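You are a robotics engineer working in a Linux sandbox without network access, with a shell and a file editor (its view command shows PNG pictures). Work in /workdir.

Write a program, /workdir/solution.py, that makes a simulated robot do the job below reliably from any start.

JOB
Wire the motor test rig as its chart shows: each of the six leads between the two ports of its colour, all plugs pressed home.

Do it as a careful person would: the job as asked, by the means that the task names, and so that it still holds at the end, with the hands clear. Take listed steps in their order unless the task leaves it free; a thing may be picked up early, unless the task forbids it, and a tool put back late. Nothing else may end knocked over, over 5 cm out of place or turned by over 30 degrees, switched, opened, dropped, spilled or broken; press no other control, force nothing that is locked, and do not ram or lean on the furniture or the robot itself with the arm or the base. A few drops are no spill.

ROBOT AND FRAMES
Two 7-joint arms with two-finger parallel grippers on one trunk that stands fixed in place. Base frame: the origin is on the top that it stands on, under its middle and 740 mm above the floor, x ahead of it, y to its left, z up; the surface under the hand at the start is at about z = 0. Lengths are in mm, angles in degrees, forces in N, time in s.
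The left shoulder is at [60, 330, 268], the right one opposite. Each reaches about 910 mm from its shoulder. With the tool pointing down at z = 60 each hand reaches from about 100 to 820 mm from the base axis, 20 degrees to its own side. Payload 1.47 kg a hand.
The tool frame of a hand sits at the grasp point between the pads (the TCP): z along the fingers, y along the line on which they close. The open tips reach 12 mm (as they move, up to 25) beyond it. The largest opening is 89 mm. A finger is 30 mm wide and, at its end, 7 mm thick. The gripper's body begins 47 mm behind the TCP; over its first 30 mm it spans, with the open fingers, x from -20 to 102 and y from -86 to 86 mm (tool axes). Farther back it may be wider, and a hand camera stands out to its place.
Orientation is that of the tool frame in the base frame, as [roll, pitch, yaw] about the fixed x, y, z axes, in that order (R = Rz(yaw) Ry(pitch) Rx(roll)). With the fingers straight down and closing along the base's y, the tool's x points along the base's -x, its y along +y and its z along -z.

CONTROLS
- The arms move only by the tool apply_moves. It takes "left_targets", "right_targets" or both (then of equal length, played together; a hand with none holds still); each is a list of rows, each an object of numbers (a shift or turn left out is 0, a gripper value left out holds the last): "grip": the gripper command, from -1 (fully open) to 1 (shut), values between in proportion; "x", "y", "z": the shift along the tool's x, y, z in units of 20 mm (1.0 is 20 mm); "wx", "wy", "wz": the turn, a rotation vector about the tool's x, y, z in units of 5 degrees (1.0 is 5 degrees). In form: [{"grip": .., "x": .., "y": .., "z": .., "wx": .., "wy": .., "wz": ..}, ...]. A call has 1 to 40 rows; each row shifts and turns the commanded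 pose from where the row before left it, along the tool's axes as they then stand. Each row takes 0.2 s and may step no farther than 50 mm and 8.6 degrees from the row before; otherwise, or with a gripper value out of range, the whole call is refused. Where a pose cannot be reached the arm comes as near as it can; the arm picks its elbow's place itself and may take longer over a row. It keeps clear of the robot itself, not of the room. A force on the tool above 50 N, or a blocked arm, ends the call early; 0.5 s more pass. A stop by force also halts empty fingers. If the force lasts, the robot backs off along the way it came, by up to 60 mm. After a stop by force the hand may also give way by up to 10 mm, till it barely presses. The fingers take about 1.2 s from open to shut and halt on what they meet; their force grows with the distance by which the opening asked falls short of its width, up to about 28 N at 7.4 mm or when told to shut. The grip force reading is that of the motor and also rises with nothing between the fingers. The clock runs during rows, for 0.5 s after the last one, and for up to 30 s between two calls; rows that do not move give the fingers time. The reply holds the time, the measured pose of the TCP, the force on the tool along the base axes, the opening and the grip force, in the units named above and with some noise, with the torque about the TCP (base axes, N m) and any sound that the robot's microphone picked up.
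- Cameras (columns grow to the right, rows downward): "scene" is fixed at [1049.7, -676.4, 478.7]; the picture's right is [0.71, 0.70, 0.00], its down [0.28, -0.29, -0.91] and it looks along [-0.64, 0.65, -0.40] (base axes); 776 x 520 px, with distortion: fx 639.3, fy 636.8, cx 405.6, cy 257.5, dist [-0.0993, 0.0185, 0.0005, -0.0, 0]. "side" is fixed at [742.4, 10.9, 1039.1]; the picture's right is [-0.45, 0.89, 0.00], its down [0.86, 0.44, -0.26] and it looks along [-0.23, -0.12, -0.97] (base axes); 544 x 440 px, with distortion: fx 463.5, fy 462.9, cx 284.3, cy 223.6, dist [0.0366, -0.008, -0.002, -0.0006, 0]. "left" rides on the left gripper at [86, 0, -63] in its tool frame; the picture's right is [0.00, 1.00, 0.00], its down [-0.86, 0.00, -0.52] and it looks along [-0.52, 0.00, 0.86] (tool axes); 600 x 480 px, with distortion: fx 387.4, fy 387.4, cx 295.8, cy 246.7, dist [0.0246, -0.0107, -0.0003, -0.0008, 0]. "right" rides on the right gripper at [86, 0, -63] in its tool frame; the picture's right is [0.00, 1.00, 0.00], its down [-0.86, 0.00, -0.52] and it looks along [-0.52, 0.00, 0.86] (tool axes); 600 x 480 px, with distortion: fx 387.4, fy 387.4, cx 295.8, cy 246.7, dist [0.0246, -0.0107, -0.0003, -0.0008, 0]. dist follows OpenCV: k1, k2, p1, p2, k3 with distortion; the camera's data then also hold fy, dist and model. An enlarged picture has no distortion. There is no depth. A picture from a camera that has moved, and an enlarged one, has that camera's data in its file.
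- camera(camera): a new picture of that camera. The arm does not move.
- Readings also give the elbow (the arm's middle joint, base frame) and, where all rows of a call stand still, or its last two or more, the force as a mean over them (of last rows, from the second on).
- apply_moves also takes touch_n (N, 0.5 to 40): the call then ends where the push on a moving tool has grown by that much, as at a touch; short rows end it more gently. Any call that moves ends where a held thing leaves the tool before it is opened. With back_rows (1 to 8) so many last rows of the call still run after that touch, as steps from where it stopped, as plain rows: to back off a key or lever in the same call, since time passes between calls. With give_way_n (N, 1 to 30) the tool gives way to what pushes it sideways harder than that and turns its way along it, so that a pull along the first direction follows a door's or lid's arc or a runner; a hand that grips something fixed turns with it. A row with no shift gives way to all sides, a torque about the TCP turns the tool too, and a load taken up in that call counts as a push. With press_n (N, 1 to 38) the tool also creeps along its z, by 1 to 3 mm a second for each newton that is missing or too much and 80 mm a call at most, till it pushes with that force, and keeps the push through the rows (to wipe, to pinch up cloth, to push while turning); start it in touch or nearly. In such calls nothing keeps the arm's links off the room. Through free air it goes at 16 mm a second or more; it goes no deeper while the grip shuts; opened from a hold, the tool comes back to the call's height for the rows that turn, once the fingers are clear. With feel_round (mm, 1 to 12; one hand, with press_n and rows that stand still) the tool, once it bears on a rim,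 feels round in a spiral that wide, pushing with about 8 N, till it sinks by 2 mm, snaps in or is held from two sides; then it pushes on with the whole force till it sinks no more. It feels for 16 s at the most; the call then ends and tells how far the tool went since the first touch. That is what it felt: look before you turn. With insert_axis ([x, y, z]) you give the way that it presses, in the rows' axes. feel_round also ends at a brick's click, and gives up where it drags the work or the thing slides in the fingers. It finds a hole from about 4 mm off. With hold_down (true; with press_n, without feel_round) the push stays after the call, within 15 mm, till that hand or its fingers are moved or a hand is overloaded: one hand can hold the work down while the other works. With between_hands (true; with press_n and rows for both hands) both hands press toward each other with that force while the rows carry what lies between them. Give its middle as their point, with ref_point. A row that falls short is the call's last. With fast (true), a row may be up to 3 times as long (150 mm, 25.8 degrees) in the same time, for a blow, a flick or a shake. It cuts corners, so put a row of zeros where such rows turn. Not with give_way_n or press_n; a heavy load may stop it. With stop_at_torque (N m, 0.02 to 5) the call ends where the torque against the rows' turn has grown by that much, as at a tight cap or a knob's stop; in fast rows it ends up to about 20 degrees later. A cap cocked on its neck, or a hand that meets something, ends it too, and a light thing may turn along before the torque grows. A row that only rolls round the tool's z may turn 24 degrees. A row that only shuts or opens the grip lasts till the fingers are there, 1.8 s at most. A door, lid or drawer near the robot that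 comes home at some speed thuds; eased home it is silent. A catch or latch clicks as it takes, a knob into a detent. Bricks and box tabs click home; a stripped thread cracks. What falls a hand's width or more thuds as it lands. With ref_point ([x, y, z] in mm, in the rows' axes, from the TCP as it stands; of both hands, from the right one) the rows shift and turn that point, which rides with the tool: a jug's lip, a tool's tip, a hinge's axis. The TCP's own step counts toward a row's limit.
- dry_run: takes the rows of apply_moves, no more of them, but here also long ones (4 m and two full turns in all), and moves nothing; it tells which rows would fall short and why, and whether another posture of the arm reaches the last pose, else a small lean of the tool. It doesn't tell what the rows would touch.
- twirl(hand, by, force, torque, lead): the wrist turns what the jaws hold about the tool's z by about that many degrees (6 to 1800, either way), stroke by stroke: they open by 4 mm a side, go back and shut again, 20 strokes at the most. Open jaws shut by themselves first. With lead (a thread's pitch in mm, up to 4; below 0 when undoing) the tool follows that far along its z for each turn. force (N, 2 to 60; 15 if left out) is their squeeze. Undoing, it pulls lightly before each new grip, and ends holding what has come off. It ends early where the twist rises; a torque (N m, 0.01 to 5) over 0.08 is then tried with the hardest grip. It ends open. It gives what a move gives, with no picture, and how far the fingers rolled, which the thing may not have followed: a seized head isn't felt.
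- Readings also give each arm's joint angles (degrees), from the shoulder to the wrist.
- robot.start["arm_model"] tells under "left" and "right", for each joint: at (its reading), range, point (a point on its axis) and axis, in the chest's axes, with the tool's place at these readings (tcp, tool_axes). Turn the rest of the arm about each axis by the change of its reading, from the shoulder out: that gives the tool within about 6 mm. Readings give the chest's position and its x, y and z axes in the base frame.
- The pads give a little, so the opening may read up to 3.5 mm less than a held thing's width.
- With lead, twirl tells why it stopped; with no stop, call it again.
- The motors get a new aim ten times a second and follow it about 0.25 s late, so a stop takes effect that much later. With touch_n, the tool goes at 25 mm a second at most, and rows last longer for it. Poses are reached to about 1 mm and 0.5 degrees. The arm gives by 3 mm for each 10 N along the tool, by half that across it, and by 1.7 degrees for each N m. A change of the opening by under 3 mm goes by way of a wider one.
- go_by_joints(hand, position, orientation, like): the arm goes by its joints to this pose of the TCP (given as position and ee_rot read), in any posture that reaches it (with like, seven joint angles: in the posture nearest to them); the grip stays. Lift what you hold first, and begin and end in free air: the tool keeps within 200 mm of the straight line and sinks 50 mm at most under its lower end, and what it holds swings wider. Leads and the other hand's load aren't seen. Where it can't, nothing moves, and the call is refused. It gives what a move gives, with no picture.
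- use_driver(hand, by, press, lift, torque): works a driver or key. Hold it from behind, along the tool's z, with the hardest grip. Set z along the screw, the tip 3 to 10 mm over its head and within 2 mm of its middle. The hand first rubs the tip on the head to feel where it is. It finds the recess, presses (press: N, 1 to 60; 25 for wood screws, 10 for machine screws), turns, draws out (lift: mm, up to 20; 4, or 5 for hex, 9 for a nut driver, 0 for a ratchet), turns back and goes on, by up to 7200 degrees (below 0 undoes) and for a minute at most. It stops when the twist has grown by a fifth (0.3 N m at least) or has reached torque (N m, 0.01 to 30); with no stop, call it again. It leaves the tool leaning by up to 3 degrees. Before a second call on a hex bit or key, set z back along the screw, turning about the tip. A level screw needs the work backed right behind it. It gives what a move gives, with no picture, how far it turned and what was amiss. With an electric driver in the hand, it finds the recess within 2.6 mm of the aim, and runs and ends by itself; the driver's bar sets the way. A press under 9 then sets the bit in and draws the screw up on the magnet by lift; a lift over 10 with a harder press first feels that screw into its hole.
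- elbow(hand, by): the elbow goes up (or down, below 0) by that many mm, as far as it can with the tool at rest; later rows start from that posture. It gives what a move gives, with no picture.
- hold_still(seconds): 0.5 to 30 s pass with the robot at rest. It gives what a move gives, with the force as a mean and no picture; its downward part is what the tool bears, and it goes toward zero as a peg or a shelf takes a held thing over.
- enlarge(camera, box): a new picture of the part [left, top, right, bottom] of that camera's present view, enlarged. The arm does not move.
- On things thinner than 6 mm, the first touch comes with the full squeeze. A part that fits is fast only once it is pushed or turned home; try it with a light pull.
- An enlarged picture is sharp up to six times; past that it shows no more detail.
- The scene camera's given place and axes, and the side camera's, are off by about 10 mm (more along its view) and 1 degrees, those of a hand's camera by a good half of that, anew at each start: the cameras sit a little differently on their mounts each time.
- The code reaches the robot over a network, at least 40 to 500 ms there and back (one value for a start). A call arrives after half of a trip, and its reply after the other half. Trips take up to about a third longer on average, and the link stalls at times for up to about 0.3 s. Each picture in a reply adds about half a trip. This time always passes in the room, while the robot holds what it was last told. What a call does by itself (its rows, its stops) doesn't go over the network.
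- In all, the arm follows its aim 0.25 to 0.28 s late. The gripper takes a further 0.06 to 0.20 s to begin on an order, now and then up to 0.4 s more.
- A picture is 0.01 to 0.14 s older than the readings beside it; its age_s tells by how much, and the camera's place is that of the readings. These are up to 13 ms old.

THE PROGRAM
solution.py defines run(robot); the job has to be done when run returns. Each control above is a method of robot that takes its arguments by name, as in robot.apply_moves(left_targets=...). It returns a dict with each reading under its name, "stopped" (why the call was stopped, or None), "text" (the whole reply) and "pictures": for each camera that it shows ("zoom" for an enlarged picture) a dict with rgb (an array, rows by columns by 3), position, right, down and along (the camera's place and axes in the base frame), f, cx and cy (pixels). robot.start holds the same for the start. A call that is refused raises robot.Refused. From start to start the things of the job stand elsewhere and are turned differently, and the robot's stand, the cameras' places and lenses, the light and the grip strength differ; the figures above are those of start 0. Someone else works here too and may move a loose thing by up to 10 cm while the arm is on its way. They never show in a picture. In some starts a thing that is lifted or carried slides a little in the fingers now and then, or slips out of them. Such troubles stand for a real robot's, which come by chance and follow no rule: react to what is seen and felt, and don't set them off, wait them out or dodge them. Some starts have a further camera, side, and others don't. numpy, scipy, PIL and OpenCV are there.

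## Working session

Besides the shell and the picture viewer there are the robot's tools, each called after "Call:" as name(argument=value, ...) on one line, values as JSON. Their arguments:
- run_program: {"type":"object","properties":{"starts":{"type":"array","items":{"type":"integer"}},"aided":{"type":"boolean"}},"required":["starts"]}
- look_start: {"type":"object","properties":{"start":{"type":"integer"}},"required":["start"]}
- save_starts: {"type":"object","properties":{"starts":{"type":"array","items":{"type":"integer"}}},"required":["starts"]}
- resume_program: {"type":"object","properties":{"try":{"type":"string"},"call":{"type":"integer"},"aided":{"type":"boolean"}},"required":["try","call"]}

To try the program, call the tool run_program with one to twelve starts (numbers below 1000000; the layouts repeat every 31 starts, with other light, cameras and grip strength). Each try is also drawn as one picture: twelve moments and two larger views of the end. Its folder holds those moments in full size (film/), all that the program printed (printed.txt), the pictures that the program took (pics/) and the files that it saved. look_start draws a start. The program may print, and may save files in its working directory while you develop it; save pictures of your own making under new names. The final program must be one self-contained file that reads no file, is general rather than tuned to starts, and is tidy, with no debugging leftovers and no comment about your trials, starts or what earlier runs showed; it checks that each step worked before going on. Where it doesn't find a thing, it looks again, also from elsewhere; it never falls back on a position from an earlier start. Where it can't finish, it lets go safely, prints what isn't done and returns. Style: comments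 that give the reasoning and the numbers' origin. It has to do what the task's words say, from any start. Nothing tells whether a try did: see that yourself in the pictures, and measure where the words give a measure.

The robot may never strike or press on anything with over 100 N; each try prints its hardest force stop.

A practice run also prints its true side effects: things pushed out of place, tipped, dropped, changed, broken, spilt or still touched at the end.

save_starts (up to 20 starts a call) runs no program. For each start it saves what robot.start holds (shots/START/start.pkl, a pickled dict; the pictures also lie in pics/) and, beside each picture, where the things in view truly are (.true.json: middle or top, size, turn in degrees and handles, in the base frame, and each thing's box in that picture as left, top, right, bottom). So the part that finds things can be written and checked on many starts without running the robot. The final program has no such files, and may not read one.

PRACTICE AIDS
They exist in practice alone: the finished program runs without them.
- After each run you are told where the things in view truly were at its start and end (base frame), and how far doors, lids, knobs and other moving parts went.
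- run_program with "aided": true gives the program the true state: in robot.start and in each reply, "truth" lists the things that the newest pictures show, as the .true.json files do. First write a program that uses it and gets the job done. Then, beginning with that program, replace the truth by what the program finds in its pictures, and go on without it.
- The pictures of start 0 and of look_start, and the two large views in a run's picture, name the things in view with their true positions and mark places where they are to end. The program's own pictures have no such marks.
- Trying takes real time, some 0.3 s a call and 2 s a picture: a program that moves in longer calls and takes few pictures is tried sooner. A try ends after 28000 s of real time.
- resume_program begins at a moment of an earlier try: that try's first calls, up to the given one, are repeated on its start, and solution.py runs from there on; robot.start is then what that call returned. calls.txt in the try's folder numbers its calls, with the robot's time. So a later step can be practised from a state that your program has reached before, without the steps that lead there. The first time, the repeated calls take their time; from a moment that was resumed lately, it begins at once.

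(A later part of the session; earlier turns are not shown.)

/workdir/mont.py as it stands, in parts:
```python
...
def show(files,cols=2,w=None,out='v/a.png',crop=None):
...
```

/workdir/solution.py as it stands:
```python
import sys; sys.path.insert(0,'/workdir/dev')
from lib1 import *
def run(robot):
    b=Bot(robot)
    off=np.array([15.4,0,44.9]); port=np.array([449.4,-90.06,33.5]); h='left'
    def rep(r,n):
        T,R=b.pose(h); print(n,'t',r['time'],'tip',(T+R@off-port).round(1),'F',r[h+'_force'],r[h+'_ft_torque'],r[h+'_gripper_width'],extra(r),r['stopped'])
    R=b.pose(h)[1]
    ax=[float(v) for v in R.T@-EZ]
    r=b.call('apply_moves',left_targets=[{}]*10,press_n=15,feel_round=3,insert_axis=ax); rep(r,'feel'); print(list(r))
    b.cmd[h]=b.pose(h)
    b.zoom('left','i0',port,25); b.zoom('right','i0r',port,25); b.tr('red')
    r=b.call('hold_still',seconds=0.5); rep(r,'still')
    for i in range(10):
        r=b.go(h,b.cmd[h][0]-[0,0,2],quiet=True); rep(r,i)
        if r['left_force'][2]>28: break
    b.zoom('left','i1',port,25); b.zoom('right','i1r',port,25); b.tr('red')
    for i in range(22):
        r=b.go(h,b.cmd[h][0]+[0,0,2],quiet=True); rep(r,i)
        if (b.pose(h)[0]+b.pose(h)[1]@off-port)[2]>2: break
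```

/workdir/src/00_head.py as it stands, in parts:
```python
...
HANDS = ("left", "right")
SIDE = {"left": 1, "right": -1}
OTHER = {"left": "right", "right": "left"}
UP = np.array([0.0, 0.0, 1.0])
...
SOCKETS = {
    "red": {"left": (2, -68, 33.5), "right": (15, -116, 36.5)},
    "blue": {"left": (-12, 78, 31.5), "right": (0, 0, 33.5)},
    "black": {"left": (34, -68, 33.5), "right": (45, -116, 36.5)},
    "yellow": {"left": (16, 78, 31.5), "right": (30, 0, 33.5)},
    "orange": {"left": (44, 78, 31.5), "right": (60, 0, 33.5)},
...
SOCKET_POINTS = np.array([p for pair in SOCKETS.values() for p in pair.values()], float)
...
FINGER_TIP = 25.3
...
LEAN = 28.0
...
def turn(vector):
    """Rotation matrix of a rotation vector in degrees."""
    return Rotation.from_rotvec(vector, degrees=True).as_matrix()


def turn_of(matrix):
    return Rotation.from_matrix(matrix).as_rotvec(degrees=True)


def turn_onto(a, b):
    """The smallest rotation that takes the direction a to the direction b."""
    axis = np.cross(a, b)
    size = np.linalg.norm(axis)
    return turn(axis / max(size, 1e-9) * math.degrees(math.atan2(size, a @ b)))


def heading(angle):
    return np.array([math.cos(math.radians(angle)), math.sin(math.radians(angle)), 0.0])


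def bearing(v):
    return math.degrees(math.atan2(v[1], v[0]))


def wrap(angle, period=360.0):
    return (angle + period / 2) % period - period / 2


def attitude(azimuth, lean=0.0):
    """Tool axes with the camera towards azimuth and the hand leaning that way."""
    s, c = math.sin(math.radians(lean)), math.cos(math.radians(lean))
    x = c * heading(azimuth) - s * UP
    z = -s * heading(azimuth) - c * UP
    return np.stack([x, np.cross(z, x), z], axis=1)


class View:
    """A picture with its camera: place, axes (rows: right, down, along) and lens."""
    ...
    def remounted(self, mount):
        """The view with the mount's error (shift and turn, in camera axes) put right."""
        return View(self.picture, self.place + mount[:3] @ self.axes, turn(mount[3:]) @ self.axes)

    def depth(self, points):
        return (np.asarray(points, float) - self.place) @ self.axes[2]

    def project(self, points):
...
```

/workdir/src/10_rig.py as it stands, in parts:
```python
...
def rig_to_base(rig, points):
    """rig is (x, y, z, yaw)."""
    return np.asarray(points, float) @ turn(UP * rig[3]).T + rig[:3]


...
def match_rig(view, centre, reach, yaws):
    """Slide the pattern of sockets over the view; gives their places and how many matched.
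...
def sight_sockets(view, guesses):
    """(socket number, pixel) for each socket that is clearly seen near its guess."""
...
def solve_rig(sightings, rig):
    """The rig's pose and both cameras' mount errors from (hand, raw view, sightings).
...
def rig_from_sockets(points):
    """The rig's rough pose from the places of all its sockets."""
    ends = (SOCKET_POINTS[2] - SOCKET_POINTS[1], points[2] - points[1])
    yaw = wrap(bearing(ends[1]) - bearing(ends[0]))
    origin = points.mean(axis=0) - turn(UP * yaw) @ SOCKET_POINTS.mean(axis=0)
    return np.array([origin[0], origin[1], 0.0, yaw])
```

```bash
cd /workdir; cat > src/50_hands.py <<'E'

# ---------------------------------------------------------------- the hands

class Setback(Exception):
    """A step did not work out; the caller takes stock and tries again."""


def azimuth_of(hand, axes):
    """The camera's azimuth, counted so that the wrist's end stop is never crossed.

    The last joint stops with the camera some 150 degrees round to the hand's
    own side, so all turning goes by way of the inner side and the front.
    """
    return wrap(bearing(axes[:, 0]) + 25 * SIDE[hand]) - 25 * SIDE[hand]


class Hands:
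    """Moves, grips and pictures in base-frame terms."""

    def __init__(self, robot):
        self.robot = robot
        self.reading = robot.start
        self.aim = {hand: self.pose(hand) for hand in HANDS}
        self.mount = {hand: np.zeros(6) for hand in HANDS}
        self.sounds = []
        # One view of each camera with the tool's pose then: it tells where the camera rides.
        self.first = {hand: (self.raw_look(hand), self.pose(hand)) for hand in HANDS}

    def pose(self, hand):
        angles = self.reading[hand + "_ee_rot"]
        return (np.array(self.reading[hand + "_position"], float),
                Rotation.from_euler("xyz", angles, degrees=True).as_matrix())

    def width(self, hand):
        return self.reading[hand + "_gripper_width"]

    def send(self, rows, **options):
        """One call of apply_moves; gives why it was stopped, or None."""
        self.reading = self.robot.apply_moves(**{h + "_targets": r for h, r in rows.items()}, **options)
        self.sounds.append(str(self.reading.get("heard", "")))
        return self.reading["stopped"]

    def rows_to(self, hand, goal, shares):
        """Rows along the straight line to goal, with the turn about the vertical kept apart."""
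        (p0, r0), (p1, r1) = self.aim[hand], goal
        swing = azimuth_of(hand, r1) - azimuth_of(hand, r0)
        rest = turn_of(r0.T @ turn(-UP * swing) @ r1)
        rows, p, r = [], p0, r0
        for share in shares:
            p_next, r_next = p0 + share * (p1 - p0), turn(UP * swing * share) @ r0 @ turn(rest * share)
            values = np.r_[r.T @ (p_next - p) / 20, turn_of(r.T @ r_next) / 5]
            rows.append(dict(zip(("x", "y", "z", "wx", "wy", "wz"), map(float, values))))
            p, r = p_next, r_next
        return rows

    def move(self, goals, openings=None, step=45.0, **options):
        """Move hands to (position, axes) together; gives why it was stopped, or None.

        The speed rises and falls as a sine, so that a hanging lead swings
        little; step is the longest row.  Rows may turn 8.6 degrees at most.
        """
        count = 1
        for hand, (position, axes) in goals.items():
            p0, r0 = self.aim[hand]
            swing = azimuth_of(hand, axes) - azimuth_of(hand, r0)
            angle = abs(swing) + np.linalg.norm(turn_of(r0.T @ turn(-UP * swing) @ axes))
            count = max(count, math.ceil(math.pi / 2 * max(np.linalg.norm(position - p0) / step, angle / 8.4)))
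        shares = (1 - np.cos(np.pi * np.arange(1, count + 1) / count)) / 2
        rows = {hand: self.rows_to(hand, goal, shares) for hand, goal in goals.items()}
        for hand, opening in (openings or {}).items():
            rows[hand][0]["grip"] = self.grip_value(opening)
        stopped = None
        for first in range(0, count, 40):
            stopped = stopped or self.send({h: r[first:first + 40] for h, r in rows.items()}, **options)
        for hand, goal in goals.items():
            # After a stop, or short of a pose, the robot goes on from where it got to.
            self.aim[hand] = self.pose(hand) if stopped or not self.is_at(hand, goal) else goal
        return stopped

    def is_at(self, hand, goal):
        position, axes = self.pose(hand)
        return np.linalg.norm(position - goal[0]) < 6 and np.linalg.norm(turn_of(axes.T @ goal[1])) < 3

    def go(self, goals, openings=None, step=45.0):
        """A move through free air that has to arrive."""
        stopped = self.move(goals, openings, step)
        if stopped or not all(self.is_at(hand, goal) for hand, goal in goals.items()):
            raise Setback(stopped or "a pose was out of reach")

    def shift(self, hand, by, step=45.0):
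        self.go({hand: (self.aim[hand][0] + by, self.aim[hand][1])}, step=step)

    def settle(self, hand, position, tolerance):
        """The joints have about 1 mm of play; trim the aim by what the readings show."""
        for _ in range(3):
            error = position - self.pose(hand)[0]
            if np.linalg.norm(error) < tolerance:
                break
            self.shift(hand, 0.8 * error)

    @staticmethod
    def grip_value(opening):
        return float(np.clip(1 - opening / 44.5, -1, 1))

    def grip(self, hand, opening):
        self.send({hand: [{"grip": self.grip_value(opening)}]})
        return self.width(hand)

    def wait(self, seconds):
        self.reading = self.robot.hold_still(seconds=seconds)
        self.sounds.append(str(self.reading.get("heard", "")))

    def raw_look(self, hand):
        return View(self.robot.camera(camera=hand)["pictures"][hand])

    def look(self, hand):
        return self.raw_look(hand).remounted(self.mount[hand])

    def camera_now(self, hand):
        """The hand's camera where it stands now (with an old picture), for aiming."""
        view, (p0, r0) = self.first[hand]
        p, r = self.pose(hand)
        return View(view.picture, p + r @ r0.T @ (view.place - p0), view.axes @ r0 @ r.T).remounted(self.mount[hand])

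    def look_closely(self, hand, point, half):
        """An enlarged picture that reaches half mm up and down from point."""
        camera = self.camera_now(hand)
        size = np.array(camera.rgb.shape[1::-1], float)
        reach = np.minimum(half * camera.focal / camera.depth(point) * [1.25, 1], size / 2)
        middle = np.clip(camera.project(point), reach, size - reach)
        box = [int(v) for v in np.r_[np.ceil(middle - reach), middle + reach]]
        return View(self.robot.enlarge(camera=hand, box=box)["pictures"]["zoom"]).remounted(self.mount[hand])

    def viewpoint(self, hand, target, distance, axes):
        """The tool's pose that puts target in the middle of the picture at that distance."""
        view, (p0, r0) = self.first[hand]
        return target - axes @ r0.T @ (view.place - p0 + distance * view.axes[2]), axes

E
cat > dev/skel.py <<'E'

import pickle
def grip_face(x0=8.0,proud=4.0):
    d=np.array([math.sin(math.radians(LEAN)),0,math.cos(math.radians(LEAN))])
    return np.array([x0,0,FINGER_TIP])+d*((15-x0)*d[0]+proud)
class Spy:
    def __init__(s,robot): s.r=robot; s.start=robot.start; s.Refused=robot.Refused; s.truth=robot.start.get('truth'); s.n=0; s.last=robot.start
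    def __getattr__(s,name):
        f=getattr(s.r,name)
        def g(**k):
            r=f(**k); s.n+=1
            if 'truth' in r: s.truth=r['truth']
            if 'time' in r: s.last=r
            if r.get('stopped') or r.get('heard'): print('   #',s.n,r.get('time'),name,r.get('heard'),(r.get('stopped') or '')[:150])
            return r
        return g
def keep(H,name,view,**k):
    pic=dict(view.picture); pic['rgb']=cv2.imencode('.png',pic['rgb'])[1]
    pickle.dump(dict(pic=pic,place=view.place,axes=view.axes,truth=H.robot.truth,pose={h:H.pose(h) for h in HANDS},**k),open(f'k{H.robot.n:03d}_{name}.pkl','wb'))
def tplugs(H,col):
    out=[]
    for t in H.robot.truth:
        if t['name']==col+' plug':
            A=turn(UP*t['yaw'])@turn([t['tilt'],0,0])@np.diag([1.,-1,-1]); out.append((np.array(t['centre']),A,t))
    return out
def survey(H):
    sight=[]
    v=H.first['left'][0]; pts,sc=match_rig(v,(460,0),(130,150),np.arange(-12,13,2)); rig=rig_from_sockets(pts)
    sight.append(('left',v,sight_sockets(v,pts)))
    mid=rig_to_base(rig,SOCKET_POINTS.mean(0))
    H.go({h:(np.array([mid[0]-10,mid[1]+170*SIDE[h],320]),attitude(180)) for h in HANDS},{h:36 for h in HANDS})
    H.go({h:(np.array([mid[0]-10,mid[1]+170*SIDE[h],300]),attitude(10*SIDE[h])) for h in HANDS})
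    for off,dist,az,lean in ((105,250,10,0),(45,230,55,28),(50,240,100,5)):
        H.go({h:H.viewpoint(h,mid+[0,off*SIDE[h],0],dist,attitude(az*SIDE[h],lean)) for h in HANDS})
        for h in HANDS:
            v=H.raw_look(h); pts,sc=match_rig(v,mid,(25,25),[rig[3]-2,rig[3],rig[3]+2]); seen=sight_sockets(v,pts); print(h,round(sc,1),len(seen)); keep(H,'cal'+h,v)
            if len(seen)>=4: sight.append((h,v,seen))
    rig,H.mount,err=solve_rig(sight,rig); print('rig',rig.round(2),{h:m.round(2) for h,m in H.mount.items()},err)
    return rig
def take(H,col,taker,az,guess):
    holder=OTHER[taker]; R=attitude(az,LEAN); g=grip_face(); pin=6.5 if col=='white' else 12
    R2=attitude(az+35*SIDE[taker],LEAN)
    H.go({taker:(guess-R2@g+heading(az+35*SIDE[taker])*70,R2)},{taker:36})
    H.wait(1)
    v=H.look(taker); keep(H,f'hang0{col}',v,hand=taker)
    c,A,t=min(tplugs(H,col),key=lambda p:p[0][2]); print('hang',col,t['centre'],t['yaw'],t['tilt'],t['size'],'vs guess',(c-guess).round(0))
    keep(H,f'hang1{col}',H.look_closely(taker,c,35),hand=taker)
    if col=='white':
        az=az+wrap(t['yaw']-az,90); print('az',az)
    R=attitude(az,LEAN); face=c+A[:,2]*(t['size'][2]/2-pin)
    H.go({taker:(face-R@g+heading(az)*45,R)})
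    keep(H,f'hang2{col}',H.look_closely(taker,c,35),hand=taker)
    c,A,t=min(tplugs(H,col),key=lambda p:p[0][2]); face=c+A[:,2]*(t['size'][2]/2-pin)
    H.go({taker:(face-R@g,R)},step=20); H.settle(taker,face-R@g,0.8)
    keep(H,f'hang3{col}',H.look_closely(taker,c,35),hand=taker)
    print('took',H.grip(taker,0))
def inhand(H,col,h):
    p,R=H.pose(h); c,A,t=min(tplugs(H,col),key=lambda q:np.linalg.norm(q[0]-p))
    return R.T@(c+A[:,2]*t['size'][2]/2-p),R.T@A
def wire(H,rig,col):
    P='left' if col in('blue','yellow','orange') else 'right'; Q=OTHER[P]; s=SIDE[P]; g=grip_face()
    rest={h:(rig_to_base(rig,[30,SIDE[h]*200-20,260]),attitude(60*SIDE[h],10)) for h in HANDS}
    H.go({Q:rest[Q],P:H.viewpoint(P,rig_to_base(rig,[-40,280 if s>0 else -330,0]),340,attitude(0,-15))},{P:89})
    keep(H,'table'+col,H.look(P),hand=P)
    pl=tplugs(H,col)
    if not pl:
        keep(H,'table'+col,H.look_closely(P,rig_to_base(rig,[20,-330,0]),100),hand=P); pl=tplugs(H,col)
    c,A,t=max(pl,key=lambda p:p[0][0]); az=bearing(A[:,2]); c=c-A[:,2]*1
    R=attitude(az)
    H.go({P:(np.r_[c[:2],75],R)},{P:24})
    keep(H,'close'+col,H.look(P),hand=P)
    H.go({P:(np.r_[c[:2],36],R)})
    H.move({P:(np.r_[c[:2],22],R)},touch_n=3,step=6); print('down',H.pose(P)[0],'w',H.grip(P,0))
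    H.go({P:(np.r_[c[:2]-A[:2,2]*60,290],R)},step=30)
    spot=rig_to_base(rig,[-5,230 if s>0 else -295,160])
    hz=s*70
    H.go({P:(spot+heading(hz)*88+UP*200,attitude(hz))},step=30)
    take(H,col,Q,-s*65,spot)
    H.grip(P,30); H.shift(P,UP*35+heading(hz)*30)
    hz=-s*70
    H.go({Q:(spot+heading(hz)*72+UP*155,attitude(hz)),P:(spot+heading(s*90)*130+UP*120,attitude(s*90,LEAN))},step=30)
    take(H,col,P,s*55,spot)
    mid=rig_to_base(rig,np.mean(list(SOCKETS[col].values()),axis=0))
    face={h:np.array([mid[0]+20,mid[1]+50*SIDE[h],175]) for h in HANDS}
    H.go({h:(face[h]-attitude(45*SIDE[h],LEAN)@g,attitude(45*SIDE[h],LEAN)) for h in HANDS},step=30)
    held={}
    for h in HANDS:
        for cam in HANDS: keep(H,f'held{col}_{h}_{cam}',H.look_closely(cam,face[h],22),hand=h,cam=cam)
        held[h]=inhand(H,col,h); print('held',h,held[h][0].round(1),held[h][1][:,2].round(3),held[h][1][:,0].round(2))
    RR={}; port={h:rig_to_base(rig,SOCKETS[col][h]) for h in HANDS}
    for h in HANDS:
        R=attitude(62*SIDE[h],LEAN)
        if col=='white':
            w=bearing(R@held[h][1][:,0]); R=turn(UP*(wrap(rig[3]+90-w+17*SIDE[h],180)-17*SIDE[h]))@R; print('usb az',azimuth_of(h,R))
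        RR[h]=turn_onto(R@held[h][1][:,2],-UP)@R
    at=lambda h,tip,R=None:(tip-(RR[h] if R is None else R)@held[h][0],RR[h] if R is None else R)
    first='left' if col in('red','black') else 'right'; second=OTHER[first]
    wait=np.array([port[second][0]+10,port[first][1]+SIDE[second]*110,port[second][2]+45]); Rw=attitude(70*SIDE[second],LEAN)
    H.go({first:at(first,port[first]+[25,0,100]),second:at(second,wait+[25,0,70],Rw)},step=30)
    H.go({first:at(first,port[first]+UP*15),second:at(second,wait,Rw)},step=30)
    for h in(first,second):
        if h==second: H.go({h:at(h,port[h]+UP*15)},step=30)
        goal=at(h,port[h]+UP*2); H.go({h:goal}); H.settle(h,goal[0],0.6)
        keep(H,f'hover{col}_{h}',H.look_closely(h,port[h]+UP*8,25),hand=h)
        H.send({h:[{}]*10},press_n=15,feel_round=4,insert_axis=[float(v) for v in RR[h].T@-UP]); H.aim[h]=H.pose(h)
        p,R=H.pose(h); print('INS',col,h,H.reading['time'],(p+R@held[h][0]-port[h]).round(1),H.reading.get('heard'),H.reading.get(f'the {h} tool went since the first touch'))
        H.grip(h,H.width(h)+5.5)
        H.shift(h,-RR[h][:,2]*45); 
        H.go({h:(H.aim[h][0]+UP*90+[0,SIDE[h]*40,0],H.aim[h][1])})
    keep(H,'done'+col,H.look('left'))
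    H.robot.camera(camera='scene')
def run(robot):
    H=Hands(Spy(robot)); rig=survey(H)
    for col in SOCKETS:
        print('=====',col,H.robot.n,H.reading['time'])
        wire(H,rig,col)
    H.go({h:(rig_to_base(rig,[30,SIDE[h]*200-20,260]),attitude(60*SIDE[h],10)) for h in HANDS})
    keep(H,'endL',H.look('left')); keep(H,'endR',H.look('right'))
E
cat src/00_head.py src/10_rig.py src/50_hands.py dev/skel.py > solution.py; python3 -c "import solution"
```

```text
(no output)
```

Call:
run_program(starts=[2,13], aided=true)

```text
start 2: the program crashed; ended at 417 s after 309 calls; force stops 0; side effects: none; picture: runs/008_start2/film.png
truly, at the start (base frame, mm): red lead middle [402.0, -259.0, 3.0]; red plug middle [512.0, -276.0, 6.0], turned -99.0 degrees; red plug middle [293.0, -242.0, 6.0], turned 81.0 degrees; black lead middle [277.0, -334.0, 3.0]; black plug middle [386.0, -353.0, 6.0], turned -100.0 degrees; black plug middle [168.0, -315.0, 6.0], turned 80.0 degrees; blue lead middle [335.0, 266.0, 3.0]; blue plug middle [445.0, 270.0, 6.0], turned -88.0 degrees; blue plug middle [224.0, 263.0, 6.0], turned 92.0 degrees; yellow lead middle [388.0, 348.0, 3.0]; yellow plug middle [498.0, 349.0, 6.0], turned -90.0 degrees; yellow plug middle [277.0, 347.0, 6.0], turned 90.0 degrees; orange lead middle [335.0, 306.0, 3.0]; orange plug middle [446.0, 308.0, 6.0], turned -89.0 degrees; orange plug middle [225.0, 303.0, 6.0], turned 91.0 degrees; sensor lead middle [296.0, -286.0, 3.0]
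truly, at the end (base frame, mm): red lead middle [408.0, -67.0, 108.0]; red plug middle [413.0, -89.0, 51.0], turned -177.0 degrees; red plug middle [400.0, -39.0, 42.0], turned 17.0 degrees; black lead middle [440.0, -67.0, 106.0]; black plug middle [443.0, -88.0, 50.0], turned -175.0 degrees; black plug middle [432.0, -39.0, 42.0], turned 17.0 degrees; blue lead middle [398.0, 75.0, 99.0]; blue plug middle [386.0, 107.0, 40.0], turned 14.0 degrees; blue plug middle [398.0, 29.0, 42.0], turned 163.0 degrees; yellow lead middle [424.0, 75.0, 101.0]; yellow plug middle [414.0, 108.0, 44.0], turned 17.0 degrees; yellow plug middle [428.0, 29.0, 42.0], turned 162.0 degrees; orange lead middle [454.0, 75.0, 101.0]; orange plug middle [442.0, 108.0, 44.0], turned 16.0 degrees; orange plug middle [458.0, 29.0, 42.0], turned 163.0 degrees; sensor lead middle [296.0, -286.0, 3.0]
in row 4 (left hand): the force on the tool changed by as much as was asked; the commanded pose now lies on the row's line, as far along as th
down [497.4 351.4  25.3] w 12.1
hang yellow [391.0, 259.0, 164.0] 157.0 4 [12.0, 12.0, 41.0] vs guess [-2.  1.  4.]
took 12.3
hang yellow [424.0, 252.0, 155.0] 14.0 7 [12.0, 12.0, 41.0] vs guess [31. -6. -5.]
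took 12.8
held left [18.5 -0.6 42.3] [ 0.5   -0.038  0.865] [ 0.62  0.71 -0.33]
held right [16.7 -0.2 42.9] [0.473 0.002 0.881] [-0.63  0.7   0.34]
   # 231 309.7 apply_moves snap stopped in row 10 (right hand): it sank and bears again, or is held from two sides; the commanded pose is now the measured one
INS yellow right 309.7 [ -0.1   0.4 -12.3] snap [0.1, -0.4, -6.6]
   # 239 321.3 apply_moves None stopped in row 10 (left hand): it sank and bears again, or is held from two sides; the commanded pose is now the measured one
INS yellow left 321.3 [-0.1  2.6 -7.7] None [0.1, 1.8, -8.1]
===== orange 244 325.0
   # 250 335.3 apply_moves None stopped in row 4 (left hand): the force on the tool changed by as much as was asked; the commanded pose now lies on the row's line, as far along as th
down [445.  307.5  25.4] w 12.0
hang orange [392.0, 258.0, 162.0] 158.0 4 [12.0, 12.0, 41.0] vs guess [-1. -0.  2.]
took 12.7
hang orange [429.0, 250.0, 156.0] 6.0 5 [12.0, 12.0, 41.0] vs guess [36. -8. -4.]
took 12.5
held left [18.3 -0.7 42.7] [ 0.492 -0.021  0.87 ] [ 0.6   0.73 -0.32]
held right [17.8  0.6 42. ] [0.506 0.042 0.862] [-0.62  0.71  0.33]
   # 291 392.0 apply_moves snap stopped in row 10 (right hand): it sank and bears again, or is held from two sides; the commanded pose is now the measured one
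INS orange right 392.0 [ -1.2   0.5 -12.2] snap [0.5, 0.0, -8.5]
   # 301 407.7 apply_moves None stopped in row 10 (left hand): it sank and bears again, or is held from two sides; the commanded pose is now the measured one
INS orange left 407.7 [-0.   3.1 -8.5] None [-1.2, 4.0, -8.5]
===== white 306 411.4
Traceback (most recent call last):
  File "solution.py", line 512, in run
    wire(H,rig,col)
    ~~~~^^^^^^^^^^^
  File "solution.py", line 464, in wire
    c,A,t=max(pl,key=lambda p:p[0][0]); az=bearing(A[:,2]); c=c-A[:,2]*1
          ~~~^^^^^^^^^^^^^^^^^^^^^^^^^
ValueError: max() iterable argument is empty

start 13: the program crashed; ended at 421 s after 317 calls; force stops 0; side effects: none; picture: runs/008_start13/film.png
truly, at the start (base frame, mm): red lead middle [366.0, -265.0, 3.0]; red plug middle [477.0, -266.0, 6.0], turned -91.0 degrees; red plug middle [256.0, -263.0, 6.0], turned 89.0 degrees; black lead middle [368.0, -353.0, 3.0]; black plug middle [478.0, -353.0, 6.0], turned -90.0 degrees; black plug middle [257.0, -353.0, 6.0], turned 90.0 degrees; blue lead middle [357.0, 253.0, 3.0]; blue plug middle [467.0, 247.0, 6.0], turned -93.0 degrees; blue plug middle [246.0, 260.0, 6.0], turned 87.0 degrees; yellow lead middle [380.0, 350.0, 3.0]; yellow plug middle [490.0, 345.0, 6.0], turned -92.0 degrees; yellow plug middle [269.0, 354.0, 6.0], turned 88.0 degrees; orange lead middle [381.0, 300.0, 3.0]; orange plug middle [491.0, 306.0, 6.0], turned -87.0 degrees; orange plug middle [271.0, 294.0, 6.0], turned 93.0 degrees; sensor lead middle [334.0, -310.0, 3.0]
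truly, at the end (base frame, mm): red lead middle [412.0, -58.0, 94.0]; red plug middle [413.0, -88.0, 49.0], turned -179.0 degrees; red plug middle [400.0, -39.0, 42.0], turned 17.0 degrees; black lead middle [438.0, -67.0, 105.0]; black plug middle [443.0, -88.0, 49.0], turned -156.0 degrees; black plug middle [432.0, -39.0, 42.0], turned 17.0 degrees; blue lead middle [398.0, 76.0, 101.0]; blue plug middle [386.0, 108.0, 44.0], turned 34.0 degrees; blue plug middle [398.0, 29.0, 42.0], turned 163.0 degrees; yellow lead middle [421.0, 105.0, 75.0]; yellow plug middle [423.0, 205.0, 37.0], turned 12.0 degrees; yellow plug middle [428.0, 29.0, 42.0], turned 162.0 degrees; orange lead middle [455.0, 74.0, 99.0]; orange plug middle [442.0, 107.0, 40.0], turned 16.0 degrees; orange plug middle [458.0, 28.0, 42.0], turned 162.0 degrees; sensor lead middle [334.0, -310.0, 3.0]
s now the measured one
INS black right 242.4 [  0.1  -0.6 -11.2] None [-0.5, -1.1, -8.5]
===== yellow 192 245.8
   # 198 255.6 apply_moves None stopped in row 4 (left hand): the force on the tool changed by as much as was asked; the commanded pose now lies on the row's line, as far along as th
down [488.1 342.9  25.3] w 12.4
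hang yellow [392.0, 262.0, 165.0] 157.0 3 [12.0, 12.0, 41.0] vs guess [1. 3. 3.]
took 12.5
hang yellow [425.0, 261.0, 162.0] 10.0 5 [12.0, 12.0, 41.0] vs guess [34.  2.  0.]
took 12.2
held left [17.9 -0.6 42.7] [ 0.48  -0.009  0.877] [ 0.63  0.69 -0.34]
held right [15.7  0.4 42.6] [ 0.468 -0.002  0.884] [-0.63  0.7   0.34]
   # 237 302.7 apply_moves snap stopped in row 10 (right hand): it sank and bears again, or is held from two sides; the commanded pose is now the measured one
INS yellow right 302.7 [  0.1   0.2 -14.4] snap [0.5, -0.1, -8.7]
INS yellow left 329.0 [ -1.1   0.6 -18.6] None [-0.5, 0.1, 0.0]
===== orange 252 334.4
   # 258 344.4 apply_moves None stopped in row 4 (left hand): the force on the tool changed by as much as was asked; the commanded pose now lies on the row's line, as far along as th
down [493.8 307.6  25.2] w 11.9
hang orange [389.0, 256.0, 163.0] 157.0 4 [12.0, 12.0, 41.0] vs guess [-2. -3.  1.]
took 12.0
hang orange [427.0, 258.0, 164.0] 6.0 4 [12.0, 12.0, 41.0] vs guess [36. -1.  2.]
took 12.4
held left [17.3  0.1 42.7] [0.469 0.003 0.883] [ 0.61  0.72 -0.33]
held right [17.6  0.3 41.9] [ 0.477 -0.003  0.879] [-0.62  0.71  0.34]
   # 300 401.0 apply_moves snap stopped in row 10 (right hand): it sank and bears again, or is held from two sides; the commanded pose is now the measured one
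INS orange right 401.0 [  1.2  -1.9 -14.3] snap [0.6, -1.2, -8.6]
   # 309 412.2 apply_moves snap stopped in row 10 (left hand): it sank and bears again, or is held from two sides; the commanded pose is now the measured one
INS orange left 412.2 [  1.4   0.2 -14.7] snap [0.5, 0.5, -8.1]
===== white 314 416.2
Traceback (most recent call last):
  File "solution.py", line 512, in run
    wire(H,rig,col)
    ~~~~^^^^^^^^^^^
  File "solution.py", line 464, in wire
    c,A,t=max(pl,key=lambda p:p[0][0]); az=bearing(A[:,2]); c=c-A[:,2]*1
          ~~~^^^^^^^^^^^^^^^^^^^^^^^^^
ValueError: max() iterable argument is empty
```

```bash
cd /workdir; ls runs
```

```text
003_start0
004_start0
005_start0
006_start0
007_start0
008_start13
008_start2
```

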